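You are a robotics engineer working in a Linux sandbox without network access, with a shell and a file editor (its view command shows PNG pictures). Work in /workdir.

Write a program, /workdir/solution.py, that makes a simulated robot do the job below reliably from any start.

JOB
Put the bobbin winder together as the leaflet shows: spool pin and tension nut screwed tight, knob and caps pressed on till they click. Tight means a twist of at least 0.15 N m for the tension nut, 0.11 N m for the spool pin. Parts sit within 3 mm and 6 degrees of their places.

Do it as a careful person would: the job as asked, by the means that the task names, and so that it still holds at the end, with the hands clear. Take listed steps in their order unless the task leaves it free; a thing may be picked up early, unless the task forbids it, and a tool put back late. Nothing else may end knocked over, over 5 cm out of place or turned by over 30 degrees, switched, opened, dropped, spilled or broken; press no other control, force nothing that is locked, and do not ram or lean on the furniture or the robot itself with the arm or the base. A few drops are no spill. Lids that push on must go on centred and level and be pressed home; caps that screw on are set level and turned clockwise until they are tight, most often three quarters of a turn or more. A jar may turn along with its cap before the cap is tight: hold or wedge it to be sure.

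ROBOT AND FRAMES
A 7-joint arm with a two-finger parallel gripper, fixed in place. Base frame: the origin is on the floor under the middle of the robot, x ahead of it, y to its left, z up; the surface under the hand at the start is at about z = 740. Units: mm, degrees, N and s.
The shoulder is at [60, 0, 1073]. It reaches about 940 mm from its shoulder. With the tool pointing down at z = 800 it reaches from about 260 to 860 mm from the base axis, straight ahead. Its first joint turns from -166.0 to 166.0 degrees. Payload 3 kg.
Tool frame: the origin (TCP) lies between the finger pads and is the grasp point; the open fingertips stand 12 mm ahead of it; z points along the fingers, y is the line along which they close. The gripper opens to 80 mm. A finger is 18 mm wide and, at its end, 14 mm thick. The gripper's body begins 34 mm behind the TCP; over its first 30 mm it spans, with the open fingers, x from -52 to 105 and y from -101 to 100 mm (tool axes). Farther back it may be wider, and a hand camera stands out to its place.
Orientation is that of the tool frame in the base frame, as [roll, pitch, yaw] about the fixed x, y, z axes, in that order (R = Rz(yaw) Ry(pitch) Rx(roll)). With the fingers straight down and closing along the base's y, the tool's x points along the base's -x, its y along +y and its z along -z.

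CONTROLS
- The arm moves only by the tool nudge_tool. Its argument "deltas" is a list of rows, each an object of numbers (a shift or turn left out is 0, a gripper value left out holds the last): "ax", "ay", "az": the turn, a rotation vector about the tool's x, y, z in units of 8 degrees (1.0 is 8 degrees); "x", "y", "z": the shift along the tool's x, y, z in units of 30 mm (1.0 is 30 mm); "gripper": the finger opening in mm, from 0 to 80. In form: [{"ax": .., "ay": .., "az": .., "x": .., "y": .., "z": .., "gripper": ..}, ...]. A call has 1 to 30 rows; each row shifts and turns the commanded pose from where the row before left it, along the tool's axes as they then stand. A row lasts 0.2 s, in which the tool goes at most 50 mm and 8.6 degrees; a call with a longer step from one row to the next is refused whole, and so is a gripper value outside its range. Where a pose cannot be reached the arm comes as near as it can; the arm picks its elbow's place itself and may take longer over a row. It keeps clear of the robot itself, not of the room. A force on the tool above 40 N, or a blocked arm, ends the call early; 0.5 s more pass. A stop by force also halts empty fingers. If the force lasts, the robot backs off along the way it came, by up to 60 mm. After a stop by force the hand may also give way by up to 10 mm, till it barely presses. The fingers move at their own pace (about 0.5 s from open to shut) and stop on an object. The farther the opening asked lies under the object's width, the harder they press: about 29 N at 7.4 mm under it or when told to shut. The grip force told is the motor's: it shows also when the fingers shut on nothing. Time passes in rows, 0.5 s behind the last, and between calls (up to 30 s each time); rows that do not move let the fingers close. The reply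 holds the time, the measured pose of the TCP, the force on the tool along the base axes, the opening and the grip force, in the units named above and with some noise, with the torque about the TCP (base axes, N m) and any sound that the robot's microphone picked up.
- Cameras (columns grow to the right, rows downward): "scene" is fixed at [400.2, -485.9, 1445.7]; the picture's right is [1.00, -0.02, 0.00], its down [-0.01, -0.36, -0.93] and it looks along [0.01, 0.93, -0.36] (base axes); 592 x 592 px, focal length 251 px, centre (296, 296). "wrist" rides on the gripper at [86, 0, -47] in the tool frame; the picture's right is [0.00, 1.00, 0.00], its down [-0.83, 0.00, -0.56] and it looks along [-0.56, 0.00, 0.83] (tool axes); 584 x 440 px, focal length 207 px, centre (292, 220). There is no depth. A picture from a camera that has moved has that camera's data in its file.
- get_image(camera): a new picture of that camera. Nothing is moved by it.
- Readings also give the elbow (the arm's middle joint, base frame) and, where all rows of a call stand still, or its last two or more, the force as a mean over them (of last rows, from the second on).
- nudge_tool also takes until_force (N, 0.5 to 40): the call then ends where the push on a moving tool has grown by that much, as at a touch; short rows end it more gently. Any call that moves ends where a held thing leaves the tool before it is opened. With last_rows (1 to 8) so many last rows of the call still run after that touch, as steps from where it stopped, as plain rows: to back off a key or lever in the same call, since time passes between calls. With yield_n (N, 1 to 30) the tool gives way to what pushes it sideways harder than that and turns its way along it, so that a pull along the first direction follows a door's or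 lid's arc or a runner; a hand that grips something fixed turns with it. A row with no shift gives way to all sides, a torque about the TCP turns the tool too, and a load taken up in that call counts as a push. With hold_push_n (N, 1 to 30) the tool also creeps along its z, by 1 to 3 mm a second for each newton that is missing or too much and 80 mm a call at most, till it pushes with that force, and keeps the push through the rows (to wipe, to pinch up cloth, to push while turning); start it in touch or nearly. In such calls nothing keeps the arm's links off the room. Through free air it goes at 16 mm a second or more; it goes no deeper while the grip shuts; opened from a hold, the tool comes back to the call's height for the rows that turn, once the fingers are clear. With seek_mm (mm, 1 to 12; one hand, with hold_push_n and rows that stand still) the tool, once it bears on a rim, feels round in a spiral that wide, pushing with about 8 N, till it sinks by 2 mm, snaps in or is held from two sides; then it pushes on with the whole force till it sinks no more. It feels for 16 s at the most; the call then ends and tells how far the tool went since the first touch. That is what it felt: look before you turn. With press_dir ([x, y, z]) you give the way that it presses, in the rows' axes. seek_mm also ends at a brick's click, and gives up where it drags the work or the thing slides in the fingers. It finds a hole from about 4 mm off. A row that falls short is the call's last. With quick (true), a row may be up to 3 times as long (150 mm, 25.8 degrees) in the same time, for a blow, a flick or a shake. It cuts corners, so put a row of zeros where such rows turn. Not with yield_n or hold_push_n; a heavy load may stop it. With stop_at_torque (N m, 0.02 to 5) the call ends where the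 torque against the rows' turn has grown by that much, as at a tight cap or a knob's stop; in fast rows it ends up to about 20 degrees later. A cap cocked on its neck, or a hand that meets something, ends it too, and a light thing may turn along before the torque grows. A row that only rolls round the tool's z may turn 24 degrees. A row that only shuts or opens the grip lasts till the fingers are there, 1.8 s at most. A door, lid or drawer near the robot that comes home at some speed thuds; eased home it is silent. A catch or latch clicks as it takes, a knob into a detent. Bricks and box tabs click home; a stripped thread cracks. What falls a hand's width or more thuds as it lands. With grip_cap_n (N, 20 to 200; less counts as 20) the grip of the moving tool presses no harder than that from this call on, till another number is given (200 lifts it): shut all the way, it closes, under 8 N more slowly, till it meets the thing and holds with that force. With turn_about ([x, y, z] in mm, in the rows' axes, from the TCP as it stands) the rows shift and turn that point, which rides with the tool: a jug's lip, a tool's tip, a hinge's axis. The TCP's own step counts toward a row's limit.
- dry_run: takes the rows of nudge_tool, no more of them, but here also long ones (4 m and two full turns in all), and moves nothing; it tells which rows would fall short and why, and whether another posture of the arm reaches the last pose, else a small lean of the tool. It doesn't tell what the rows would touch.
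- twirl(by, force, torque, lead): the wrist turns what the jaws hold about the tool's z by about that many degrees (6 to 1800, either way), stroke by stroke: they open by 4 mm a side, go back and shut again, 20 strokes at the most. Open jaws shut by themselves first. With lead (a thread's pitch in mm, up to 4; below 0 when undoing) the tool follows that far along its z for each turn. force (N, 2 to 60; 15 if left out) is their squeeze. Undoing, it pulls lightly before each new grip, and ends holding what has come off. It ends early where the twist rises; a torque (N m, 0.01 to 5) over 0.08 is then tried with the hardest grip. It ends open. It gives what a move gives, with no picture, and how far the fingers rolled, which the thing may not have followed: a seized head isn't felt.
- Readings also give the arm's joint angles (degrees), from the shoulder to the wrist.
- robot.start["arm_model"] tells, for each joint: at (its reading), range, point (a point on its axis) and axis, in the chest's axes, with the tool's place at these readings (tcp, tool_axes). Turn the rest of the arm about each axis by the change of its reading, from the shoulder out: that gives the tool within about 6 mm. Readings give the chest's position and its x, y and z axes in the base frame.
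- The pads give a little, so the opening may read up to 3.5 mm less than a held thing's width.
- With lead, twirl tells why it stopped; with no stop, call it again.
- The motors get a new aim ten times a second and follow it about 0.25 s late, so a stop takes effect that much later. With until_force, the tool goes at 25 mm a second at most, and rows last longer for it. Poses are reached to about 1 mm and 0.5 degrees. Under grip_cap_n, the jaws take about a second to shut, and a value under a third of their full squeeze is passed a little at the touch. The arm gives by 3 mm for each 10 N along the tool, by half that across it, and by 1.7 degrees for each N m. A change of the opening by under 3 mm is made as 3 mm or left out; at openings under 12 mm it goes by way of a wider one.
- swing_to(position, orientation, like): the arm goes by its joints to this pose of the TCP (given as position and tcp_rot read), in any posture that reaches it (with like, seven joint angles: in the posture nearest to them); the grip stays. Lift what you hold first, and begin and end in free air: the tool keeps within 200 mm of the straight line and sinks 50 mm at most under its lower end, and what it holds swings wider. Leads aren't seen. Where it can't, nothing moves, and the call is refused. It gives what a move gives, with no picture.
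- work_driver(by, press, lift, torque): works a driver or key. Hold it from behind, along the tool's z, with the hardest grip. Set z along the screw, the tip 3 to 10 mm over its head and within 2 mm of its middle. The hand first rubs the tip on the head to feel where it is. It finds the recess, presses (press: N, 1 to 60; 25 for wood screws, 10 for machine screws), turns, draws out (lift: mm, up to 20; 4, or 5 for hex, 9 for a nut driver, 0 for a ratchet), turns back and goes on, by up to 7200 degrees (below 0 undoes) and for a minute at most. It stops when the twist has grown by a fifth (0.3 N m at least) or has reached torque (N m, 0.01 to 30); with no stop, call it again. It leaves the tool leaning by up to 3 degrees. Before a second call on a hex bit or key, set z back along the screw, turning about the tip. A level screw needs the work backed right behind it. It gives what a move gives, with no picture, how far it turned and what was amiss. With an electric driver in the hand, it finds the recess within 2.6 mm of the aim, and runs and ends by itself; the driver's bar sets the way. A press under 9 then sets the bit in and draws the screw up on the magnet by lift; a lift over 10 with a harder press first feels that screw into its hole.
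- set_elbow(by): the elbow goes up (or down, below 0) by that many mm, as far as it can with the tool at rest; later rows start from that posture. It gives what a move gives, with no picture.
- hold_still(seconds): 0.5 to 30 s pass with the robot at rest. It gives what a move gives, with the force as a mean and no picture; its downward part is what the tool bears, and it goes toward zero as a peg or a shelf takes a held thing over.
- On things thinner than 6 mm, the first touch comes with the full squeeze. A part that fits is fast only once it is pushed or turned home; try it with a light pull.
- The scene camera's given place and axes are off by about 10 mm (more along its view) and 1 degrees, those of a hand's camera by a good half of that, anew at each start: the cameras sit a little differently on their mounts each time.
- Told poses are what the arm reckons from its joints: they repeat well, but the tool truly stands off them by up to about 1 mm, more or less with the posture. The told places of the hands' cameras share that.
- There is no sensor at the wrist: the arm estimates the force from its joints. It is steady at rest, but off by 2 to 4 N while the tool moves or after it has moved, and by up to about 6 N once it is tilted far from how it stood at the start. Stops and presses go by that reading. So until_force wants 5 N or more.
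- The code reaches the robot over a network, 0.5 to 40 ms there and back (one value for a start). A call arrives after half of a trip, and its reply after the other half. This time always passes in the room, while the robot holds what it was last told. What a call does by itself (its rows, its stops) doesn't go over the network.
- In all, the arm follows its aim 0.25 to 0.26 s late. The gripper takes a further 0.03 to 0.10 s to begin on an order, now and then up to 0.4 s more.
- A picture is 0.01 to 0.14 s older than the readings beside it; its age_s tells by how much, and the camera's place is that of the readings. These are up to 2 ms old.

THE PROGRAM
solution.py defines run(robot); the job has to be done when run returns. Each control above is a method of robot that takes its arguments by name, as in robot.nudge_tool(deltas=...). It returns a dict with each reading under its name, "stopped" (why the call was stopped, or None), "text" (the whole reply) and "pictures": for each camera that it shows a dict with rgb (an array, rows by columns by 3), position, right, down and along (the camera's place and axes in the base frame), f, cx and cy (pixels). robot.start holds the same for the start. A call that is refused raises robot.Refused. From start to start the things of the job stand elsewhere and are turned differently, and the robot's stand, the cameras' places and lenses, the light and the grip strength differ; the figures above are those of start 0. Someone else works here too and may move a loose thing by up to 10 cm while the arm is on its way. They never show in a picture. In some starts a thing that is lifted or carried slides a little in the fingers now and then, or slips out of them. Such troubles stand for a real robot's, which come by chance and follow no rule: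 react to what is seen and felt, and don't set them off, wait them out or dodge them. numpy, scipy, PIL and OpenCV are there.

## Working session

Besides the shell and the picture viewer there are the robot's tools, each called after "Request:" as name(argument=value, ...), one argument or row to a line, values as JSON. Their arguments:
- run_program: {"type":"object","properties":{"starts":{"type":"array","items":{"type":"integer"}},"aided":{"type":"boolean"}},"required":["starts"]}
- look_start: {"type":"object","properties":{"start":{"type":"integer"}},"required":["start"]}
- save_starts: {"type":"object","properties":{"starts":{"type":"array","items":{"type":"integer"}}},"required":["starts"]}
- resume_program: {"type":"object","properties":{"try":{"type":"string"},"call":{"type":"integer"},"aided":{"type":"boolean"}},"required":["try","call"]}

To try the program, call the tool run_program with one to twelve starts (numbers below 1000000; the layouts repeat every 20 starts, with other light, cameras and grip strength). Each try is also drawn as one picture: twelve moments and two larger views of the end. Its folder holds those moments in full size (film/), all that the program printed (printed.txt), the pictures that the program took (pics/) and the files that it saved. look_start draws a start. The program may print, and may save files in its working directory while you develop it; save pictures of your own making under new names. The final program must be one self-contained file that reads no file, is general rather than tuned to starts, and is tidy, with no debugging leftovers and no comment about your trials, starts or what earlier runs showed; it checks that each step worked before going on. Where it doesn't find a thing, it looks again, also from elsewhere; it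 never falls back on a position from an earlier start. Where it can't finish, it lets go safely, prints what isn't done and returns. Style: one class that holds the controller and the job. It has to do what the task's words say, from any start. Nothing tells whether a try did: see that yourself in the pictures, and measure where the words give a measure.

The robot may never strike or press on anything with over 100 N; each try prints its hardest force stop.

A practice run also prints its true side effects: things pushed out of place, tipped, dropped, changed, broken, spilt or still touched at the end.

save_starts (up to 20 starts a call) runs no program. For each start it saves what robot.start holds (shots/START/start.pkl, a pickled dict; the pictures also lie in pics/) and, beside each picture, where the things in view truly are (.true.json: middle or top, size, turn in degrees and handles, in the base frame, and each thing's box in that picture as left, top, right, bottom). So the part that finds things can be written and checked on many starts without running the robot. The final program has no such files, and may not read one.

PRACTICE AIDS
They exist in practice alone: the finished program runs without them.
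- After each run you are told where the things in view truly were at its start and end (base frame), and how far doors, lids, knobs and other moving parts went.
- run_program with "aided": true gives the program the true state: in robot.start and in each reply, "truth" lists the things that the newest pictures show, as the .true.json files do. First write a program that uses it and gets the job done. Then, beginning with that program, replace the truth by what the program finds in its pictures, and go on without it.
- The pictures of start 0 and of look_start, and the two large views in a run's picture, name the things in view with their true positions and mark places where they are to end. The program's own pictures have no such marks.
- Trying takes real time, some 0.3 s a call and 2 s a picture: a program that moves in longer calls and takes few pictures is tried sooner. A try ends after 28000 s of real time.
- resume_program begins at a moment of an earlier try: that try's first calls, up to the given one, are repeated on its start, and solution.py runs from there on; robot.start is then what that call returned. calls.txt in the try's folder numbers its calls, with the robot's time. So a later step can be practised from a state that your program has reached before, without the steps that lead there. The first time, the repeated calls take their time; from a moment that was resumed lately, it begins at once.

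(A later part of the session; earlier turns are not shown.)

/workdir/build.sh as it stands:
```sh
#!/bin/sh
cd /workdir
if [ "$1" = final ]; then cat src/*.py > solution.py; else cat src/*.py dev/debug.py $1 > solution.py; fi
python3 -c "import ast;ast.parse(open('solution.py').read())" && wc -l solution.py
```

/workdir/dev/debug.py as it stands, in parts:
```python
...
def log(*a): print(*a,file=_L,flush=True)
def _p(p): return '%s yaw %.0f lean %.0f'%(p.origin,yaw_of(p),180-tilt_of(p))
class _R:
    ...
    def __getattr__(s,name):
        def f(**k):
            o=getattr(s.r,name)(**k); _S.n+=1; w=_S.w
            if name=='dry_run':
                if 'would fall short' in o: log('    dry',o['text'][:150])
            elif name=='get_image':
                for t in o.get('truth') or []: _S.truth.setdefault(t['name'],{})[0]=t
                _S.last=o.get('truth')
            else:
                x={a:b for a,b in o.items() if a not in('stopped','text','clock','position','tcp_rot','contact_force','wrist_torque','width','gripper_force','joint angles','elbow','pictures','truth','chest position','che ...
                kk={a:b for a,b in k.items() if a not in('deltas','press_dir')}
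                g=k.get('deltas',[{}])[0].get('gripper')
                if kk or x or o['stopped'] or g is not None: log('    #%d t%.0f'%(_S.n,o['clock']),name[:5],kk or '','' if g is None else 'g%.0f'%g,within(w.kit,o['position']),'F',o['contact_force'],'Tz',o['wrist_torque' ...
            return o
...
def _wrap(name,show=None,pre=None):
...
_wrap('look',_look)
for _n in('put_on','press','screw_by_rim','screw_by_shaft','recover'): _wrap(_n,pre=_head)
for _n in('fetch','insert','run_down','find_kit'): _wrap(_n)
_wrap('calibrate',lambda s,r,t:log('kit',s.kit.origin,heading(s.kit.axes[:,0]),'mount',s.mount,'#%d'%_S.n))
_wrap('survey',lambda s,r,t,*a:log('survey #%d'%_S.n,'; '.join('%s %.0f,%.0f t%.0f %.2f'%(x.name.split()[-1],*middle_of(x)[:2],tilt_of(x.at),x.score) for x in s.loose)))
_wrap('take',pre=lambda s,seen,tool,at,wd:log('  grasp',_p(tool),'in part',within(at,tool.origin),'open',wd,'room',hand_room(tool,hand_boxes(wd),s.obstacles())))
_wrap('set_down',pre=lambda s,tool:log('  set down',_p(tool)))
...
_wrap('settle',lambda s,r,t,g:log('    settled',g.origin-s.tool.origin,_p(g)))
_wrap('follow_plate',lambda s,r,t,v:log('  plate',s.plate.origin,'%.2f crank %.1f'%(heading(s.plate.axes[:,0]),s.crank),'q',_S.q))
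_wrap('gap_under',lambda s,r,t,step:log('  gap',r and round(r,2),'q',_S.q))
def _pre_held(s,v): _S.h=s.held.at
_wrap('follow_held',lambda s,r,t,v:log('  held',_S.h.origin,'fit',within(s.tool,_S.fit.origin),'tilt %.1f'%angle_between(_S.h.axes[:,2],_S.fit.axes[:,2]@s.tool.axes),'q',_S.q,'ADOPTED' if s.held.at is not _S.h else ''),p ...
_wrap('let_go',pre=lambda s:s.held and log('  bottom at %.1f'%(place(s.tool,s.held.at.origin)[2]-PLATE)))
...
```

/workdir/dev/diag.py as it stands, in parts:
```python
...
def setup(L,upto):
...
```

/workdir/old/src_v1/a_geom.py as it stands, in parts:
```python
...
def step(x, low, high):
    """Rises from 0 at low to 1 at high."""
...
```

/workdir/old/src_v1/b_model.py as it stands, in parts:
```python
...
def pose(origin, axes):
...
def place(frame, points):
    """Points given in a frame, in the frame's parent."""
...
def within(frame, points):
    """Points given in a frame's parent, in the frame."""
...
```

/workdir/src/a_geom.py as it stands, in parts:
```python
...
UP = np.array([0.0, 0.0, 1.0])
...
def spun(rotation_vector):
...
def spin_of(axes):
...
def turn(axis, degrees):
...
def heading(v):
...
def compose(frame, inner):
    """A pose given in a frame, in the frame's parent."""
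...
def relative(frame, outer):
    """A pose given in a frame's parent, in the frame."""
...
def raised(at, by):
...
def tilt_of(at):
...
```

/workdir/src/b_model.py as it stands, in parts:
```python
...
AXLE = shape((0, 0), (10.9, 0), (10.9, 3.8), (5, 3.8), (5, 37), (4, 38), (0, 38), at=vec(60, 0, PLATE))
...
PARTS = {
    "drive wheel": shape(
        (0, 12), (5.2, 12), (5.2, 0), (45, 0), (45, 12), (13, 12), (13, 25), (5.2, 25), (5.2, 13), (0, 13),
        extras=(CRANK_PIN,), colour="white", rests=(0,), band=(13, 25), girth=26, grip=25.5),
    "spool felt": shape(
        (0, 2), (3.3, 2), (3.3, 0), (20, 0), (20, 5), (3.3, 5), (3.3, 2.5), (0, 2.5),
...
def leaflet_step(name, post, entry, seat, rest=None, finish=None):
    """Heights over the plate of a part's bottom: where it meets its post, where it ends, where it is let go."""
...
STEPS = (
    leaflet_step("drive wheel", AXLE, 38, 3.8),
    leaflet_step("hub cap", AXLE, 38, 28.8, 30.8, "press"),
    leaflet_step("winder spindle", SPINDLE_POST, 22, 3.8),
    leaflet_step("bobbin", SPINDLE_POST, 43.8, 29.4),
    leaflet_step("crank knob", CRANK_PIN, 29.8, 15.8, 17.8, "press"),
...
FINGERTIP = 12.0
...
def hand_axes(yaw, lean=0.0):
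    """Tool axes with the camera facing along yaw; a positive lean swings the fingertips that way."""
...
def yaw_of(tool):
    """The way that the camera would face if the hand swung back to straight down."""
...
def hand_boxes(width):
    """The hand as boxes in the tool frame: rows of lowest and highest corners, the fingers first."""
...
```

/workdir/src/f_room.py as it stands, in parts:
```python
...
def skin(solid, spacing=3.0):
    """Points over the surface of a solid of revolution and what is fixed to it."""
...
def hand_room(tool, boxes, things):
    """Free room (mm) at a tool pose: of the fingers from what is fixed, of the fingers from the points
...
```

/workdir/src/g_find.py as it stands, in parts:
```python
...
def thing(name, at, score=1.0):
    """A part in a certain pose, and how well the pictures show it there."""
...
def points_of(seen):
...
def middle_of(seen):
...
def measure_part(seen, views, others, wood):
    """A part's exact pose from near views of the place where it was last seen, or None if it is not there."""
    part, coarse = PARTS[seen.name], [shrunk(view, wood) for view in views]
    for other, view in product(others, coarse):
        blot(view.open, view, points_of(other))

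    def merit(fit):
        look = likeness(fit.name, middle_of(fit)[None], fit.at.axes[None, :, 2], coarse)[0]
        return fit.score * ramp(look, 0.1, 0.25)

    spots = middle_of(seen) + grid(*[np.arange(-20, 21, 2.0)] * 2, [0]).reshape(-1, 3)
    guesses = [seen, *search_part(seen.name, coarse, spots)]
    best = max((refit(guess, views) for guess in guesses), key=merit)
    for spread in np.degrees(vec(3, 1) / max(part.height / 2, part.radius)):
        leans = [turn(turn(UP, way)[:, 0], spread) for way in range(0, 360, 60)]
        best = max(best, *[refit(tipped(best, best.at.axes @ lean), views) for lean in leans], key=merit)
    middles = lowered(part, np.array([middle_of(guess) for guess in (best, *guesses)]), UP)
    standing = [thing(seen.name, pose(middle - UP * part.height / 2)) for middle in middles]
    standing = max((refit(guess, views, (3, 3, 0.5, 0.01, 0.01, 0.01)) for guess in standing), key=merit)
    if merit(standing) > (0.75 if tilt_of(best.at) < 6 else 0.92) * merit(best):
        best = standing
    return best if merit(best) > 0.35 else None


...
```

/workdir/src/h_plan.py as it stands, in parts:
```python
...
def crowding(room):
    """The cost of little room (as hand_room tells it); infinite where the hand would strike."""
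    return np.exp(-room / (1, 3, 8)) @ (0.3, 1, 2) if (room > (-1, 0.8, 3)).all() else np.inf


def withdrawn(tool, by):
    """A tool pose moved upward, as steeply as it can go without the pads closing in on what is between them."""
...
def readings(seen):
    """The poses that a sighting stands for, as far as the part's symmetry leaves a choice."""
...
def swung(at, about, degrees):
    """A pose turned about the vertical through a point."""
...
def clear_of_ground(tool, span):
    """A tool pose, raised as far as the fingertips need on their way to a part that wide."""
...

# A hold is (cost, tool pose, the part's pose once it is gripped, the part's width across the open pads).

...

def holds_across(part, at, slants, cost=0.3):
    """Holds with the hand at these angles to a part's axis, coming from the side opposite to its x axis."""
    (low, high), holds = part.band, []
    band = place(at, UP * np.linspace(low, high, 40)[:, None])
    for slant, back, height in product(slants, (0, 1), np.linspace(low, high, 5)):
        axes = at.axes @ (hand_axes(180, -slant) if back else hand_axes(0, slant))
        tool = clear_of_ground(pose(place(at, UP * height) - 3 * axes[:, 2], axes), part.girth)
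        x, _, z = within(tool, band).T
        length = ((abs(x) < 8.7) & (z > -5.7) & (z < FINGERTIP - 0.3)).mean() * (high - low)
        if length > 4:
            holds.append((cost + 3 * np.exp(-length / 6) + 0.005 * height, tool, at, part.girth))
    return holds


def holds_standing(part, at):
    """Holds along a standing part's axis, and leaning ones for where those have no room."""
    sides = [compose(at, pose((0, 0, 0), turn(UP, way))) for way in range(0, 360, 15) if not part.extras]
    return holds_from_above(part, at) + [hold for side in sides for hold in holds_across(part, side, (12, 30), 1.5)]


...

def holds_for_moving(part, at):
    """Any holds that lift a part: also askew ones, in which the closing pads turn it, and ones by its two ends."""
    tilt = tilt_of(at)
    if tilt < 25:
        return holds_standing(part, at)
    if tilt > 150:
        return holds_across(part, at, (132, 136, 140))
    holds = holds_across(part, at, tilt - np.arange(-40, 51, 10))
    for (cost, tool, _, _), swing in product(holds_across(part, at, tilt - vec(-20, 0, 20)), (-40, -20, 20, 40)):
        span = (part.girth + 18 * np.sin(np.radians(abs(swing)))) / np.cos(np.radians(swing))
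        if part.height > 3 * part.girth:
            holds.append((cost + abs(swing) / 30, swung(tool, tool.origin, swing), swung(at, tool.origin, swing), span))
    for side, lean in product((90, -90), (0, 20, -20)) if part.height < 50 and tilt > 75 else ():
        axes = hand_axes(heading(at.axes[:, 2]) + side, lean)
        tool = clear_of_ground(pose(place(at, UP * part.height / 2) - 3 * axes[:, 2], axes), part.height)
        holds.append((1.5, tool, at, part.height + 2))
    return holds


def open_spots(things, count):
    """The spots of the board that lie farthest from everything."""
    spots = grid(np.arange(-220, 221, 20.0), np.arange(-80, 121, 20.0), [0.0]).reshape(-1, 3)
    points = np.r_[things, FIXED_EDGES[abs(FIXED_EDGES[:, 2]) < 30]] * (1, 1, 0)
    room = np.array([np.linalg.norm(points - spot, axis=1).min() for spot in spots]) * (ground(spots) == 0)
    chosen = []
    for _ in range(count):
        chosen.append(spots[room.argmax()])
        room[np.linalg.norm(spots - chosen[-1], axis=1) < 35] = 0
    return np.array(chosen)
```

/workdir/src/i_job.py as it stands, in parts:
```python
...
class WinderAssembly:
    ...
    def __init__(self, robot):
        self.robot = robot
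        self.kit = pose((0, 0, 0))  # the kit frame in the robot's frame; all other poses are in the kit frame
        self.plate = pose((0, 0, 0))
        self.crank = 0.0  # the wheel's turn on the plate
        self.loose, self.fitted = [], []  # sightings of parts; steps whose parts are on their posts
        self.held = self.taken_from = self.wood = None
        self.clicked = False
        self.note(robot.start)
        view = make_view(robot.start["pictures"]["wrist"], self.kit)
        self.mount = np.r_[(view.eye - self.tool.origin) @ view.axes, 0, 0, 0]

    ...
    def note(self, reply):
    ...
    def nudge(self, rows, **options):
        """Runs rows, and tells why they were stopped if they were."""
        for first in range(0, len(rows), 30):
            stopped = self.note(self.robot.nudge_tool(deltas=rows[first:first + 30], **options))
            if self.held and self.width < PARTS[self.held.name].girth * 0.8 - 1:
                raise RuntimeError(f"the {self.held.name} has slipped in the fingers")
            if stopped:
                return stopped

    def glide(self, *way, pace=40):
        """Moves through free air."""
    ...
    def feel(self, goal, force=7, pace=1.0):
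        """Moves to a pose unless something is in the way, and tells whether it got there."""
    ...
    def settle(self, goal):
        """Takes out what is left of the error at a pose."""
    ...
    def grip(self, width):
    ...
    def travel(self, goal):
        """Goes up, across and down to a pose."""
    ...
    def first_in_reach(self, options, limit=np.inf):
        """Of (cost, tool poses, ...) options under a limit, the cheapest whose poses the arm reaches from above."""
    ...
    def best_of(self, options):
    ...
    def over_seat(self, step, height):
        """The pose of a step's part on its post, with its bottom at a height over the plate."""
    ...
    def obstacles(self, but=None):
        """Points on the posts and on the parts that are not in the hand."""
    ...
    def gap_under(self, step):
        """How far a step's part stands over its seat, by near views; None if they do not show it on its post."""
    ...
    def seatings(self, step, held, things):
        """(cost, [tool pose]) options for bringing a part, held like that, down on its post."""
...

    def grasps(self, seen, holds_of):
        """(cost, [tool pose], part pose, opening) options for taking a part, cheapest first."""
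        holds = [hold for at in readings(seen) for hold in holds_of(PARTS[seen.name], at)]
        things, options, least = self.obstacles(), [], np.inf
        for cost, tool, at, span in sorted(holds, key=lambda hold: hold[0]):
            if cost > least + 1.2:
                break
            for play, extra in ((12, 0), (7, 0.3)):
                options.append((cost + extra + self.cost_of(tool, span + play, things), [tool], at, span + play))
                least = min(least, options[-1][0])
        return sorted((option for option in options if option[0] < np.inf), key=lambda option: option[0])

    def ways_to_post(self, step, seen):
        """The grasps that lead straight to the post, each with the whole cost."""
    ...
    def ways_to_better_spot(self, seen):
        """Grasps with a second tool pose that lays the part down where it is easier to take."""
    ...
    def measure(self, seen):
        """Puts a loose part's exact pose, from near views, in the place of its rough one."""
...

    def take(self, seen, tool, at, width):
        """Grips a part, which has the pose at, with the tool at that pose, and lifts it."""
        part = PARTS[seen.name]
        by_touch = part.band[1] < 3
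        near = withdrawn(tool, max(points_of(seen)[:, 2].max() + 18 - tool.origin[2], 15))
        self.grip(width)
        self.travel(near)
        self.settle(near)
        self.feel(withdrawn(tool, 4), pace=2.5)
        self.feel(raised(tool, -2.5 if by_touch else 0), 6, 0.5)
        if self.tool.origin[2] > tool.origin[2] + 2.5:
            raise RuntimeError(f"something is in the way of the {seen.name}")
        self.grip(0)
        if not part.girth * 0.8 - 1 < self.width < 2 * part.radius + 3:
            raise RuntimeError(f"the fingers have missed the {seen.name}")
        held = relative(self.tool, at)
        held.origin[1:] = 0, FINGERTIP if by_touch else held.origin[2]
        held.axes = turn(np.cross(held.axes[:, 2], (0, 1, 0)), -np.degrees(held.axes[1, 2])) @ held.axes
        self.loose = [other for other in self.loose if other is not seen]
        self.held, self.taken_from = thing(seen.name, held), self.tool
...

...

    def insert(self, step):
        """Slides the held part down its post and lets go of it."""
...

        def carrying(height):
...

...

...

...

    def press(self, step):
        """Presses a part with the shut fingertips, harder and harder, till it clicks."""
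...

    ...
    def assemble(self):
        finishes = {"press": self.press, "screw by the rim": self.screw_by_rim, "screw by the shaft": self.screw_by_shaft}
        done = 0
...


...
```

View /workdir/v/a.png

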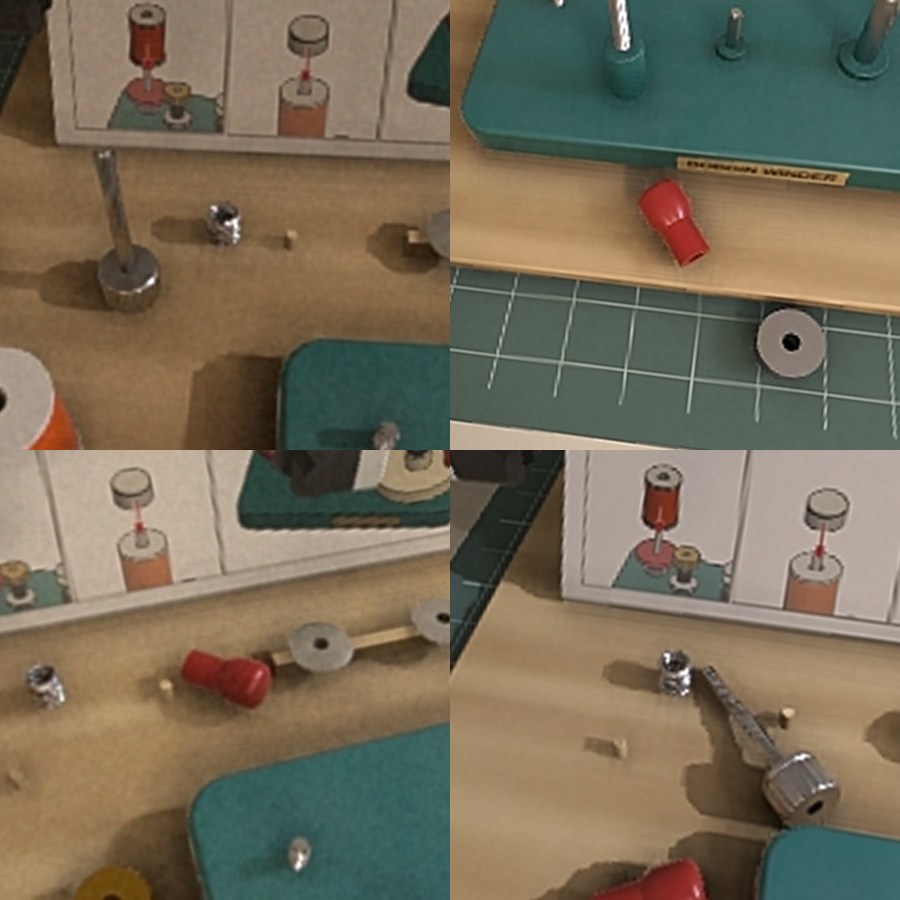

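```bash
cd /workdir && python3 - <<'EOF'
p='src/h_plan.py'; s=open(p).read()
a=s.index('def holds_for_moving'); b=s.index('def open_spots')
s=s[:a]+'''def holds_for_moving(part, at):
    """Any holds that lift a part: also by its two ends, and askew ones, in which the pads turn a long part."""
    tilt = tilt_of(at)
    if tilt < 25:
        return holds_standing(part, at)
    if tilt > 150:
        return holds_across(part, at, (132, 136, 140))
    holds, points = holds_across(part, at, tilt - np.arange(-40, 51, 10)), place(at, skin(part, 2))
    long = part.height > 3 * part.girth
    swings = [swing for swing in range(-90, 91, 15) if swing and (abs(swing) < 50 or not long)]
    for (cost, tool, _, _), swing in product(holds_across(part, at, tilt - np.arange(-30, 31, 15)), swings):
        tool = swung(tool, tool.origin, swing)
        x, y, z = within(tool, points).T
        between = y[(abs(x) < 9) & (z < FINGERTIP)]
        span, middle = np.ptp(between), (between.max() + between.min()) / 2
        tool = compose(tool, pose((0, middle, 0)))
        if span < 60 and clear_of_ground(tool, span).origin[2] < tool.origin[2] + 2:
            holds.append((cost + 0.5 + abs(np.sin(np.radians(2 * swing))), clear_of_ground(tool, span),
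                          swung(at, tool.origin, swing * long), span))
    return holds


'''+s[b:]
s=s.replace("if (room > (-1, 0.8, 3)).all() else np.inf","if (room > (-1, 0.8, 2)).all() else np.inf")
s=s.replace("np.exp(-room / (1, 3, 8)) @ (0.3, 1, 2)","np.exp(-room / (1, 3, 8)) @ (0.3, 1, 2.5)")
open(p,'w').write(s)

p='src/g_find.py'; s=open(p).read()
s=s.replace("return best if merit(best) > 0.35 else None","return best if merit(best) > 0.2 else None")
open(p,'w').write(s)

p='src/b_model.py'; s=open(p).read()
s=s.replace('leaflet_step("drive wheel", AXLE, 38, 3.8),','leaflet_step("drive wheel", AXLE, 38, 3.8, finish="align"),')
open(p,'w').write(s)

p='src/i_job.py'; s=open(p).read()
s=s.replace('''    def grasps(self, seen, holds_of):''','''    def grasps(self, seen, holds_of, but=None):''')
s=s.replace("things, options, least = self.obstacles(), [], np.inf","things, options, least = self.obstacles(but), [], np.inf")
s=s.replace('''            if self.held and self.width < PARTS[self.held.name].girth * 0.8 - 1:''','''            if self.held and self.width < self.least_width:''')
s=s.replace("        self.clicked = False\n        self.note(robot.start)","        self.least_width = 0.0  # under this opening, the held part is gone\n        self.clicked = False\n        self.note(robot.start)")
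a=s.index('    def take(self'); b=s.index('    def insert(self')
s=s[:a]+'''    def take(self, seen, way, at, width):
        """Grips a part, which then has the pose at, with the tool at the way's first pose, and lifts it."""
        part, tool = PARTS[seen.name], way[0]
        by_touch = part.band[1] < 3
        near = withdrawn(tool, max(points_of(seen)[:, 2].max() + 18 - tool.origin[2], 15))
        self.grip(width)
        self.travel(near)
        self.settle(near)
        self.feel(withdrawn(tool, 4), pace=2.5)
        self.feel(raised(tool, -2.5 if by_touch else 0), 6, 0.5)
        if self.tool.origin[2] > tool.origin[2] + 2.5:
            raise RuntimeError(f"something is in the way of the {seen.name}")
        self.grip(0)
        self.least_width = part.girth * 0.8 - 1
        if not self.least_width < self.width < width - 3:
            raise RuntimeError(f"the fingers have missed the {seen.name}")
        error = relative(self.tool, tool)
        error = pose(error.origin * (1, 0, not by_touch), spun(spin_of(error.axes) * (0, 1, 0)))
        self.loose = [other for other in self.loose if other is not seen]
        self.held, self.taken_from = thing(seen.name, compose(error, relative(tool, at))), self.tool
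        self.glide(withdrawn(self.tool, 20), pace=10)

    def set_down(self, tool):
        """Lowers the held part till it touches, with the tool at about that pose, and lets go of it."""
        self.travel(withdrawn(tool, 25))
        self.feel(withdrawn(tool, 4), pace=2.5)
        self.feel(raised(tool, -1.5), 6, 0.5)
        self.loose.append(thing(self.held.name, compose(self.tool, self.held.at)))
        self.let_go()

    def make_room(self, seen):
        """Moves the neighbour that is in a part's way, or else the fallen part itself; tells whether it could."""
        def cost_without(other):
            return min((option[0] for option in self.grasps(seen, holds_for_moving, other)), default=np.inf)

        near = [other for other in self.loose if other is not seen and 10 < PARTS[other.name].height
                and np.linalg.norm(middle_of(other) - middle_of(seen)) < 130]
        bar = cost_without(None) - 1
        for other in [other for other in near if cost_without(other) < bar] + [seen] * bool(tilt_of(seen.at) > 25):
            if other is not seen:
                self.measure(other)
            option = self.first_in_reach(self.ways_to_better_spot(other))
            if option:
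                self.take(other, *option[1:])
                self.set_down(option[2 - 1][1])
                return True
        return False

    def fetch(self, step):
        """Takes up the step's part in a way that suits its post, after making room for that if need be."""
        for bearable in (3, 3.5, 4, np.inf):
            sightings = [seen for seen in self.loose if seen.name == step.name]
            if not sightings:
                raise RuntimeError(f"the {step.name} is not to be seen")
            seen = max(sightings, key=lambda seen: seen.score)
            self.measure(seen)
            ways = self.ways_to_post(step, seen)
            option = self.first_in_reach(ways, bearable)
            if option or bearable == np.inf or not self.make_room(seen):
                return self.take(seen, *self.best_of([option] if option else ways))

    def let_go(self):
        """Opens the fingers a little and draws them up and off."""
        self.held, self.left_at = None, self.tool
        self.grip(min(self.width + 11, 80))
        self.glide(withdrawn(self.tool, 35), pace=15)

'''.replace("option[2 - 1][1]","option[1][1]")+s[b:]
s=s.replace("self.held = self.taken_from = self.wood = None","self.held = self.taken_from = self.left_at = self.wood = None")
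s=s.replace('''    def press(self, step):''','''    def align(self, step):
        """The wheel may turn in the pads as they shut: takes it again as it was left, and turns its crank pin home."""
        if abs(self.crank) > 2:
            tool = self.left_at
            self.grip(step.part.girth + 10)
            self.travel(raised(tool, 30))
            self.feel(tool, pace=2.5)
            self.grip(0)
            self.feel(swung(self.tool, self.over_seat(step, 0).origin, -self.crank))
            self.let_go()
            self.crank = 0.0
            if self.gap_under(step) is None or abs(self.crank) > 4:
                raise RuntimeError("the crank pin does not point along the plate")

    def press(self, step):''')
s=s.replace('''finishes = {"press": self.press, "screw by the rim": self.screw_by_rim, "screw by the shaft": self.screw_by_shaft}''','''finishes = {"align": self.align, "press": self.press, "screw by the rim": self.screw_by_rim,
                    "screw by the shaft": self.screw_by_shaft}''')
open(p,'w').write(s)

p='dev/debug.py'; s=open(p).read()
s=s.replace("_wrap('take',pre=lambda s,seen,tool,at,wd:log('  grasp',_p(tool),'in part',within(at,tool.origin),'open',wd,'room',hand_room(tool,hand_boxes(wd),s.obstacles())))",
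"_wrap('take',pre=lambda s,seen,way,at,wd:log('  grasp',seen.name,_p(way[0]),'in part',within(at,way[0].origin),'open %.0f'%wd,'room',hand_room(way[0],hand_boxes(wd),s.obstacles())))")
s=s.replace("('put_on','press',","('put_on','align','press',")
s=s.replace("'%.2f crank %.1f'%(heading(s.plate.axes[:,0]),s.crank),'q',_S.q))","'%.2f crank %.1f q %.2f (%.0fs)'%(heading(s.plate.axes[:,0]),s.crank,_S.pq,t)))\n_fn('fit_plate',lambda r,*a:setattr(_S,'pq',r[1]))")
s=s.replace("log('  gap',r and round(r,2),'q',_S.q)","log('  gap',r and round(r,2),'q',_S.q[-2:])").replace("'q',_S.q,'ADOPTED'","'q',_S.q[-1],'ADOPTED'")
s=s.replace("'mount',s.mount,'#%d'%_S.n))","'mount',s.mount,'q %.2f'%_S.pq,'#%d'%_S.n))")
s=s.replace("'mean force','stops so far')}","'mean force','stops so far') and not a.startswith('stopped in')}")
open(p,'w').write(s)

p='dev/plan.py'; s='''from diag import *
sl=lambda p: -np.degrees(np.arcsin(p.axes[2,0]))
for L in map(int,sys.argv[1:]):
    w,_,_,f=setup(L,'drive wheel')
    w.measure=lambda seen:None
    def take(seen,way,at,wd):
        tool=way[0]; room=hand_room(tool,hand_boxes(wd),w.obstacles())
        w.msg='%2d %-14s t%3.0f pick %4.0f/%3.0f h%.0f w%.0f %s'%(L,seen.name,tilt_of(seen.at),yaw_of(tool),sl(tool),within(at,tool.origin)[2],wd,room.round(0))
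        w.dull=tilt_of(seen.at)<40 and room[2]>7 and room[1]>1.4
        w.loose=[r for r in w.loose if r is not seen]; w.held=thing(seen.name,relative(tool,at))
    def set_down(tool):
        w.loose.append(thing(w.held.name,compose(tool,w.held.at))); w.held=None
        print(w.msg,'MOVE to',middle_of(w.loose[-1]).round(0),'head %.0f'%heading(w.loose[-1].at.axes[:,2]))
    w.take=take; w.set_down=set_down
    for st in STEPS:
        t=time.time()
        try:
            w.fetch(st)
            c,(put,)=min(w.seatings(st,w.held.at,w.obstacles()),key=lambda o:o[0])
            if not w.dull: print(w.msg,'put %4.0f/%3.0f c%.1f'%(yaw_of(put),sl(put),c),'%.0fs'%(time.time()-t))
        except RuntimeError as e:
            print(L,st.name,'FAIL',e); seen=[r for r in w.loose if r.name==st.name][0]; w.loose=[r for r in w.loose if r is not seen]
        w.held=None; w.fitted.append(st)
'''
open(p,'w').write(s)
EOF
(python3 dev/plan.py 2 4 5 6 7 9 > v/p1.txt 2>&1 & python3 dev/plan.py 11 13 15 16 17 18 > v/p2.txt 2>&1; wait); cat v/p1.txt v/p2.txt
```

```text
 2 tension disc   t  0 pick  100/ -0 h12 w38 [0. 6. 4.] put  170/ -0 c0.9 0s
 2 spool pin      t 98 pick  -68/-30 h28 w47 [ 1.  3. 19.] MOVE to [200. -40.   8.] head -0
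 2 spool pin      t 98 pick   -0/-46 h46 w18 [ 1.  6. 17.] put   50/ 52 c0.6 4s
 2 spool felt     t  0 pick   80/ -0 h12 w52 [0. 6. 5.] put  160/ -0 c1.3 1s
 4 tension disc   t  0 pick  100/ -0 h12 w38 [0. 6. 4.] put  160/ -0 c0.7 0s
 4 spool pin      t 98 pick  -77/-30 h32 w38 [ 1.  4. 19.] MOVE to [-200.   40.    8.] head 180
 4 spool pin      t 98 pick -180/-46 h46 w18 [ 1.  6. 17.] put   50/ 52 c0.6 5s
 4 spool felt     t  0 pick   80/ -0 h12 w52 [0. 6. 5.] put  150/ -0 c1.3 1s
 5 crank knob     t 83 pick   61/ 26 h28 w31 [ 1.  6. 18.] put   30/-57 c0.6 1s
 5 tension disc   t  0 pick  110/ -0 h12 w38 [0. 6. 4.] put  160/ -0 c0.7 0s
 5 spool pin      t  0 pick  150/ -0 h50 w18 [25.  6.  8.] MOVE to [-160.  -40.   38.] head 0
 5 tension nut    t  0 pick   40/ -0 h14 w37 [2. 6. 5.] put  150/ -0 c0.1 2s
 5 spool felt     t  0 pick   80/ -0 h12 w52 [0. 6. 5.] put  150/ -0 c1.3 1s
6 crank knob FAIL there is no room for the hand
 6 tension disc   t  0 pick  100/ -0 h12 w38 [0. 6. 4.] put  170/ -0 c0.9 0s
 6 tension spring t  0 pick  110/ -0 h14 w25 [1. 5. 3.] put  160/ -0 c0.5 1s
 6 spool pin      t 98 pick  157/  0 h34 w18 [ 1.  6. 24.] MOVE to [-200.  -60.    8.] head -90
 6 spool pin      t 98 pick  -90/-46 h46 w18 [ 1.  6. 17.] put   50/ 52 c0.6 3s
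 6 spool felt     t  0 pick   80/ -0 h12 w52 [0. 6. 5.] put  160/ -0 c1.3 0s
 7 crank knob     t 83 pick   24/ -0 h23 w31 [ 1.  6. 19.] MOVE to [-200.  -20.    9.] head 180
 7 crank knob     t 83 pick -180/-38 h25 w31 [ 1.  6. 24.] put  170/ 45 c0.3 6s
 7 tension disc   t  0 pick  110/ -0 h12 w38 [0. 6. 4.] put  170/ -0 c0.9 0s
 7 spool pin      t 98 pick   83/-15 h30 w47 [ 1.  3. 19.] MOVE to [-200.  -20.    8.] head 180
 7 spool pin      t 98 pick -180/-46 h46 w18 [ 1.  6. 17.] put   40/ 52 c0.6 1s
 7 spool felt     t  0 pick   80/ -0 h12 w52 [0. 6. 5.] put  160/ -0 c1.3 0s
 9 crank knob     t 83 pick  114/ -0 h18 w47 [ 1.  6. 22.] MOVE to [200.  40.   9.] head 0
 9 crank knob     t 83 pick   -0/-38 h25 w31 [ 1.  6. 24.] put  170/ 45 c0.3 6s
 9 spool pin      t 98 pick   65/  0 h34 w18 [13.  6. 14.] MOVE to [-180.  -60.    8.] head -90
 9 tension disc   t  0 pick  100/ -0 h12 w38 [0. 6. 4.] put  150/ -0 c0.7 0s
 9 spool pin      t 98 pick  -90/-46 h46 w18 [ 1.  6. 17.] put   40/ 52 c0.6 1s
 9 spool felt     t  0 pick   80/ -0 h12 w52 [0. 6. 5.] put  140/ -0 c1.3 1s
11 crank knob     t 83 pick -129/-15 h18 w46 [3. 2. 6.] MOVE to [-200.  -20.    9.] head -150
11 crank knob     t 83 pick -150/-38 h28 w31 [ 1.  6. 19.] put  160/ 45 c0.3 7s
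11 tension disc   t  0 pick  100/ -0 h12 w38 [0. 6. 4.] put  160/ -0 c0.7 0s
11 spool          t  0 pick  100/ -0 h36 w44 [23.  6. 22.] MOVE to [-200.   20.   22.] head 0
11 spool pin      t 98 pick -120/-46 h56 w18 [ 1.  6. 16.] put   50/ 52 c0.5 2s
11 spool felt     t  0 pick   80/ -0 h12 w52 [0. 6. 5.] put  150/ -0 c1.3 1s
13 crank knob FAIL there is no room for the hand
13 tension disc   t  0 pick  100/ -0 h12 w38 [0. 6. 4.] put  160/ -0 c0.7 0s
13 spool pin      t 98 pick -136/-15 h33 w22 [ 1.  4. 10.] MOVE to [200.  40.   8.] head -0
13 spool pin      t 98 pick   -0/-46 h46 w18 [ 1.  6. 17.] put   10/ 52 c0.7 4s
13 spool felt     t  0 pick   80/ -0 h12 w52 [0. 6. 5.] put  150/ -0 c1.3 0s
15 tension disc   t  0 pick  100/ -0 h12 w38 [0. 6. 4.] put  160/ -0 c0.7 0s
15 spool pin      t 98 pick  113/ 15 h33 w22 [ 1.  4. 10.] MOVE to [-180.   -0.    8.] head -120
15 spool pin      t 98 pick -120/-42 h46 w18 [ 1.  6. 13.] put   40/ 56 c1.0 4s
15 spool felt     t  0 pick   80/ -0 h12 w52 [0. 6. 5.] put  140/ -0 c1.3 0s
16 tension disc   t  0 pick  100/ -0 h12 w38 [0. 6. 4.] put  170/ -0 c0.9 0s
16 tension spring t  0 pick   90/ -0 h14 w25 [2. 6. 4.] put  150/ -0 c0.5 1s
16 spool pin      t 98 pick -165/  0 h30 w47 [ 1.  3. 23.] MOVE to [200. -40.   8.] head 0
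16 spool pin      t 98 pick   -0/-46 h46 w18 [ 1.  6. 17.] put   50/ 52 c0.6 3s
16 spool felt     t  0 pick   80/ -0 h12 w52 [0. 6. 5.] put  150/ -0 c1.3 0s
17 crank knob     t 83 pick  120/ -0 h23 w31 [ 1.  6. 16.] MOVE to [200. -40.   9.] head -0
17 crank knob     t 83 pick   -0/-38 h25 w31 [ 1.  6. 24.] put  170/ 45 c0.3 4s
17 tension disc   t  0 pick  100/ -0 h12 w38 [0. 6. 4.] put  170/ -0 c0.9 0s
17 tension spring t  0 pick   90/ -0 h14 w25 [2. 6. 6.] put  130/ -0 c0.5 1s
17 spool pin      t 98 pick   73/-20 h35 w18 [ 1.  6. 20.] MOVE to [200. -40.   8.] head -0
17 spool pin      t 98 pick   -0/-46 h46 w18 [ 1.  6. 17.] put   40/ 52 c0.6 4s
17 spool felt     t  0 pick   80/ -0 h12 w52 [0. 6. 5.] put  140/ -0 c1.3 1s
18 crank knob     t 83 pick  111/ -0 h21 w33 [1. 5. 3.] MOVE to [200.  40.   9.] head -0
18 crank knob     t 83 pick   -0/-38 h25 w31 [ 1.  6. 24.] put  170/ 45 c0.3 3s
18 tension disc   t  0 pick  110/ -0 h12 w38 [0. 6. 4.] put  160/ -0 c0.7 0s
18 spool felt     t  0 pick   80/ -0 h12 w52 [0. 6. 5.] put  150/ -0 c1.3 1s
18 spool          t 90 pick  -94/-38 h39 w44 [ 3.  6. 19.] put   30/ 52 c0.5 3s
```

```bash
cd /workdir && cat > dev/t10.py <<'EOF'
from diag import *
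for L in (6,13):
    w,st,seen,f=setup(L,'crank knob'); P=st.part
    print(middle_of(seen),heading(seen.at.axes[:,2]))
    H=[(hand_room(t,hand_boxes(sp+7),w.obstacles()),t,sp,c) for at in readings(seen) for c,t,a,sp in holds_for_moving(P,at)]
    print(len(H))
    H.sort(key=lambda h:-min(h[0]-(-1,.8,2)))
    for r,t,sp,c in H[:6]: print('   ',r,'yaw %.0f lean %.0f span %.0f c %.1f'%(yaw_of(t),-np.degrees(np.arcsin(t.axes[2,0])),sp,c),t.origin)
    print([ (round(o[0],1),round(yaw_of(o[1][0]))) for o in w.grasps(seen,holds_for_moving)[:20]])
EOF
python3 dev/t10.py
```

```text
[  5.36 -84.95   8.84] 9.599570678864815
0
[]
[ 78.5  -80.98   8.84] 178.90896742748689
0
[]
```

```bash
cd /workdir && python3 - <<'EOF'
p='src/h_plan.py'; s=open(p).read()
a=s.index('def holds_across'); b=s.index('def holds_standing')
s=s[:a]+'''def holds_across(part, at, slants, cost=0.3, swing=0):
    """Holds with the hand at these angles to a part's axis, coming from the side opposite to its x axis.
    With a swing the pads close askew, and turn the part along with them if it is long."""
    (low, high), holds, span = part.band, [], part.girth
    band, points = place(at, UP * np.linspace(low, high, 40)[:, None]), place(at, skin(part, 2.0)) if swing else None
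    for slant, back, height in product(slants, (0, 1), np.linspace(low, high, 5)):
        axes = turn(UP, swing) @ at.axes @ (hand_axes(180, -slant) if back else hand_axes(0, slant))
        tool = pose(place(at, UP * height) - 3 * axes[:, 2], axes)
        if swing:
            x, y, z = within(tool, points).T
            between = y[(abs(x) < 9) & (z < FINGERTIP)]
            span, tool = np.ptp(between), compose(tool, pose((0, (between.max() + between.min()) / 2, 0)))
        tool = clear_of_ground(tool, span)
        x, _, z = within(tool, band).T
        length = ((abs(x) < 8.7) & (z > -5.7) & (z < FINGERTIP - 0.3)).mean() * (high - low)
        if length > 4 and span < 60:
            gripped = swung(at, tool.origin, swing) if is_long(part) else at
            holds.append((cost + 3 * np.exp(-length / 6) + 0.005 * height, tool, gripped, span))
    return holds


'''+s[b:]
a=s.index('    holds, points = holds_across(part, at, tilt - np.arange(-40'); b=s.index('def open_spots')
s=s[:a]+'''    holds = holds_across(part, at, tilt - np.arange(-40, 51, 10))
    for swing in (15, -15, 30, -30, 45, -45) + (60, -60, 75, -75, 90) * (not is_long(part)):
        holds += holds_across(part, at, tilt - np.arange(-30, 31, 15), 0.8 + abs(np.sin(np.radians(2 * swing))), swing)
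    return holds


'''+s[b:]
s=s.replace('''# A hold is (cost''','''def is_long(part):
    return part.height > 3 * part.girth


# A hold is (cost''')
open(p,'w').write(s)
EOF
python3 dev/t10.py; (python3 dev/plan.py 2 4 6 9 > v/p1.txt 2>&1 & python3 dev/plan.py 11 13 16 18 > v/p2.txt 2>&1; wait); cat v/p1.txt v/p2.txt | grep -v "disc\|felt"; ./build.sh
```

```text
[  5.36 -84.95   8.84] 9.599570678864815
282
    [ 1.61  3.51 13.72] yaw 85 lean -0 span 35 c 1.9 [  5.67 -81.24  13.61]
    [ 1.61  3.5  11.81] yaw 100 lean -0 span 34 c 1.4 [  5.35 -84.96  13.61]
    [1.61 3.51 9.81] yaw 115 lean 0 span 35 c 1.9 [  6.87 -88.36  13.61]
    [ 1.3   3.5  10.66] yaw 70 lean 30 span 35 c 2.2 [  5.53 -84.77  16.19]
    [ 1.3   3.5  10.66] yaw 70 lean 30 span 35 c 2.3 [  6.01 -83.49  16.19]
    [ 1.3   3.5  10.66] yaw 70 lean 30 span 35 c 2.3 [  6.49 -82.21  16.19]
[(np.float64(1.8), 100), (np.float64(1.8), 100), (np.float64(1.8), 100), (np.float64(1.8), 100), (np.float64(1.8), 100), (np.float64(1.9), -80), (np.float64(1.9), -80), (np.float64(1.9), -80), (np.float64(1.9), -80), (np.float64(1.9), -80), (np.float64(2.2), 100), (np.float64(2.2), 100), (np.float64(2.2), 100), (np.float64(2.2), 85), (np.float64(2.2), 100), (np.float64(2.2), 85), (np.float64(2.2), 100), (np.float64(2.2), 100), (np.float64(2.3), 100), (np.float64(2.3), 85)]
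[ 78.5  -80.98   8.84] 178.90896742748689
212
    [ 1.61  3.51 14.33] yaw 104 lean -0 span 35 c 1.9 [ 77.65 -77.35  13.61]
    [ 1.61  3.51 12.4 ] yaw 74 lean 0 span 35 c 1.9 [ 77.51 -84.57  13.61]
    [ 1.61  3.5  14.91] yaw 89 lean 0 span 34 c 1.4 [ 78.52 -80.98  13.61]
    [ 1.3   3.51 10.12] yaw 74 lean 0 span 35 c 1.9 [ 78.29 -81.85  13.3 ]
    [ 1.3   3.51 10.83] yaw 74 lean 0 span 35 c 1.9 [ 78.1  -82.53  13.3 ]
    [ 1.3   3.51 11.5 ] yaw 74 lean 0 span 35 c 1.9 [ 77.9  -83.21  13.3 ]
[(np.float64(1.7), 89), (np.float64(1.8), 89), (np.float64(1.8), 89), (np.float64(1.8), 89), (np.float64(1.8), 89), (np.float64(1.9), -91), (np.float64(1.9), -91), (np.float64(1.9), -91), (np.float64(1.9), -91), (np.float64(2.0), -91), (np.float64(2.0), -91), (np.float64(2.0), -91), (np.float64(2.0), 89), (np.float64(2.0), -91), (np.float64(2.0), 89), (np.float64(2.0), 89), (np.float64(2.0), -91), (np.float64(2.0), 89), (np.float64(2.0), -91), (np.float64(2.0), 89)]
 2 spool pin      t 98 pick  112/ 15 h30 w47 [ 1.  3. 18.] MOVE to [200. -40.   8.] head -0
 2 spool pin      t 98 pick   -0/-46 h46 w18 [ 1.  6. 17.] put   50/ 52 c0.6 5s
 4 spool pin      t 98 pick  103/  0 h54 w29 [ 1.  4. 22.] MOVE to [200.  40.   8.] head -0
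 4 spool pin      t 98 pick   -0/-46 h46 w18 [ 1.  6. 17.] put   50/ 52 c0.6 3s
 6 crank knob     t 83 pick  100/ 15 h17 w46 [ 1.  6. 22.] MOVE to [200. -40.   9.] head 0
 6 crank knob     t 83 pick   -0/-38 h25 w31 [ 1.  6. 24.] put  170/ 45 c0.3 4s
 6 tension spring t  0 pick  110/ -0 h14 w25 [1. 5. 3.] put  160/ -0 c0.5 1s
 6 spool pin      t 98 pick  157/  0 h34 w18 [ 1.  6. 24.] MOVE to [-200.  -60.    8.] head -90
 6 spool pin      t 98 pick  -90/-46 h46 w18 [ 1.  6. 17.] put   50/ 52 c0.6 4s
 9 crank knob     t 83 pick  114/ -0 h18 w47 [ 1.  6. 22.] MOVE to [200.  40.   9.] head 0
 9 crank knob     t 83 pick   -0/-38 h25 w31 [ 1.  6. 24.] put  170/ 45 c0.3 5s
 9 spool pin      t 98 pick   65/  0 h34 w18 [13.  6. 14.] MOVE to [-180.  -60.    8.] head -90
 9 spool pin      t 98 pick  -90/-46 h46 w18 [ 1.  6. 17.] put   40/ 52 c0.6 1s
11 crank knob     t 83 pick -129/-15 h17 w46 [1. 4. 4.] MOVE to [-200.  -20.    9.] head -150
11 crank knob     t 83 pick -150/-38 h28 w31 [ 1.  6. 19.] put  160/ 45 c0.3 6s
11 spool          t  0 pick  100/ -0 h36 w44 [23.  6. 22.] MOVE to [-200.   20.   22.] head 0
11 spool pin      t 98 pick -120/-46 h56 w18 [ 1.  6. 16.] put   50/ 52 c0.5 1s
13 crank knob     t 83 pick  -91/-30 h17 w46 [ 1.  6. 23.] MOVE to [200.  40.   9.] head -0
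13 crank knob     t 83 pick   -0/-38 h25 w31 [ 1.  6. 24.] put  170/ 45 c0.3 4s
13 spool pin      t 98 pick -136/-15 h33 w23 [ 1.  4. 10.] MOVE to [200.  40.   8.] head -0
13 spool pin      t 98 pick   -0/-46 h46 w18 [ 1.  6. 17.] put   10/ 52 c0.7 3s
16 tension spring t  0 pick   90/ -0 h14 w25 [2. 6. 4.] put  150/ -0 c0.5 1s
16 spool pin      t 98 pick -165/  0 h30 w47 [ 1.  3. 23.] MOVE to [200. -40.   8.] head 0
16 spool pin      t 98 pick   -0/-46 h46 w18 [ 1.  6. 17.] put   50/ 52 c0.6 4s
18 crank knob     t 83 pick  -84/-30 h20 w38 [ 1.  5. 16.] MOVE to [200. -40.   9.] head -0
18 crank knob     t 83 pick   -0/-38 h25 w31 [ 1.  6. 24.] put  170/ 45 c0.3 3s
18 spool          t 90 pick  -94/-38 h39 w44 [ 3.  6. 19.] put   30/ 52 c0.5 2s
1578 solution.py
```

Request:
run_program(
  starts=[10,5],
  aided=true,
)

```text
start 10: the program ran to its end; ended at 355 s after 223 calls; force stops 1, the hardest at 42 N; side effects: none; picture: runs/017_start10/film.png
truly, at the start (base frame, mm): drive wheel middle [544.0, 339.0, 761.0], turned -45.0 degrees; winder spindle middle [417.0, 255.0, 768.0], turned -45.0 degrees; steel bobbin middle [385.0, 202.0, 745.0], turned -17.0 degrees; tension disc middle [396.0, 516.0, 760.0], turned -45.0 degrees; tension disc middle [435.0, 477.0, 760.0], turned -45.0 degrees; tension spring middle [350.0, 562.0, 755.0], turned -45.0 degrees; spool felt middle [477.0, 434.0, 760.0], turned -45.0 degrees; orange spool middle [120.0, 499.0, 770.0], turned 98.0 degrees; hub cap middle [318.0, 277.0, 747.0], turned 108.0 degrees; crank knob middle [463.0, 301.0, 764.0], turned 135.0 degrees; tension nut middle [241.0, 402.0, 755.0], turned -63.0 degrees; spool pin middle [192.0, 504.0, 756.0], turned -140.0 degrees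; spool cap middle [172.0, 579.0, 755.0], turned -94.0 degrees; winder base middle [350.0, 414.0, 789.0], turned -45.0 degrees; folded green t-shirt middle [675.0, 138.0, 771.0], turned -44.0 degrees; folded grey t-shirt middle [679.0, 148.0, 750.0], turned -46.0 degrees
truly, at the end (base frame, mm): drive wheel middle [393.0, 372.0, 785.0], turned -45.0 degrees; winder spindle middle [418.0, 255.0, 768.0], turned -45.0 degrees; tension disc middle [397.0, 517.0, 760.0], turned -45.0 degrees; tension disc middle [435.0, 478.0, 760.0], turned -45.0 degrees; tension spring middle [351.0, 563.0, 755.0], turned -45.0 degrees; spool felt middle [478.0, 434.0, 760.0], turned -45.0 degrees; orange spool middle [120.0, 499.0, 770.0], turned 98.0 degrees; hub cap middle [393.0, 372.0, 804.0], turned 156.0 degrees; crank knob middle [464.0, 301.0, 764.0], turned 135.0 degrees; tension nut middle [242.0, 403.0, 755.0], turned -63.0 degrees; spool pin middle [192.0, 506.0, 756.0], turned 167.0 degrees; spool cap middle [172.0, 580.0, 755.0], turned -94.0 degrees; winder base middle [351.0, 415.0, 789.0], turned -45.0 degrees; work board middle [439.0, 503.0, 749.0], turned -45.0 degrees; winder leaflet middle [526.0, 590.0, 881.0], turned -45.0 degrees; folded grey t-shirt middle [679.0, 148.0, 750.0], turned -46.0 degrees
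hub cap: the hub cap has not clicked
hub cap: the hub cap has not clicked
hub cap: the hub cap has not clicked
hub cap: the hub cap has not clicked
hub cap: the hub cap has not clicked
hub cap: the hub cap has not clicked
Stopped: no way was found to fit the hub cap. Not done: hub cap, winder spindle, bobbin, crank knob, tension disc, tension disc, tension spring, tension nut, spool pin, spool felt, spool, spool cap.

start 5: the program ran to its end; ended at 362 s after 220 calls; force stops 3, the hardest at 42 N; side effects: none; picture: runs/017_start5/film.png
truly, at the start (base frame, mm): drive wheel middle [615.0, 410.0, 761.0], turned -45.0 degrees; winder spindle middle [401.0, 384.0, 768.0], turned 71.0 degrees; steel bobbin middle [482.0, 289.0, 753.0], turned 30.0 degrees; tension disc middle [467.0, 587.0, 760.0], turned -45.0 degrees; tension disc middle [506.0, 548.0, 760.0], turned -45.0 degrees; spool felt middle [548.0, 504.0, 760.0], turned -45.0 degrees; orange spool middle [299.0, 629.0, 770.0], turned 39.0 degrees; hub cap middle [437.0, 322.0, 755.0], turned -41.0 degrees; crank knob middle [285.0, 575.0, 757.0], turned 16.0 degrees; tension nut middle [234.0, 545.0, 755.0], turned 168.0 degrees; spool pin middle [361.0, 658.0, 786.0], turned 135.0 degrees; spool cap middle [317.0, 713.0, 755.0], turned -45.0 degrees; folded green t-shirt middle [746.0, 209.0, 771.0], turned -44.0 degrees; folded grey t-shirt middle [750.0, 219.0, 750.0], turned -46.0 degrees
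truly, at the end (base frame, mm): drive wheel middle [464.0, 444.0, 785.0], turned -45.0 degrees; winder spindle middle [402.0, 385.0, 768.0], turned 71.0 degrees; tension disc middle [467.0, 588.0, 760.0], turned -45.0 degrees; tension disc middle [506.0, 549.0, 760.0], turned -45.0 degrees; spool felt middle [549.0, 505.0, 760.0], turned -45.0 degrees; orange spool middle [300.0, 629.0, 770.0], turned 39.0 degrees; hub cap middle [464.0, 443.0, 804.0], turned -31.0 degrees; crank knob middle [285.0, 577.0, 757.0], turned 67.0 degrees; tension nut middle [235.0, 546.0, 755.0], turned 168.0 degrees; spool pin middle [361.0, 658.0, 786.0], turned 135.0 degrees; spool cap middle [317.0, 714.0, 755.0], turned -45.0 degrees; winder base middle [422.0, 486.0, 789.0], turned -45.0 degrees; work board middle [510.0, 574.0, 749.0], turned -45.0 degrees; winder leaflet middle [597.0, 661.0, 881.0], turned -45.0 degrees; folded grey t-shirt middle [750.0, 219.0, 750.0], turned -46.0 degrees; folded green t-shirt middle [746.0, 209.0, 771.0], turned -44.0 degrees
hub cap: the hub cap has not clicked
hub cap: the hub cap has not clicked
hub cap: the hub cap has not clicked
hub cap: the hub cap has not clicked
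hub cap: the hub cap has not clicked
hub cap: the hub cap has not clicked
Stopped: no way was found to fit the hub cap. Not done: hub cap, winder spindle, bobbin, crank knob, tension disc, tension disc, tension spring, tension nut, spool pin, spool felt, spool, spool cap.
```

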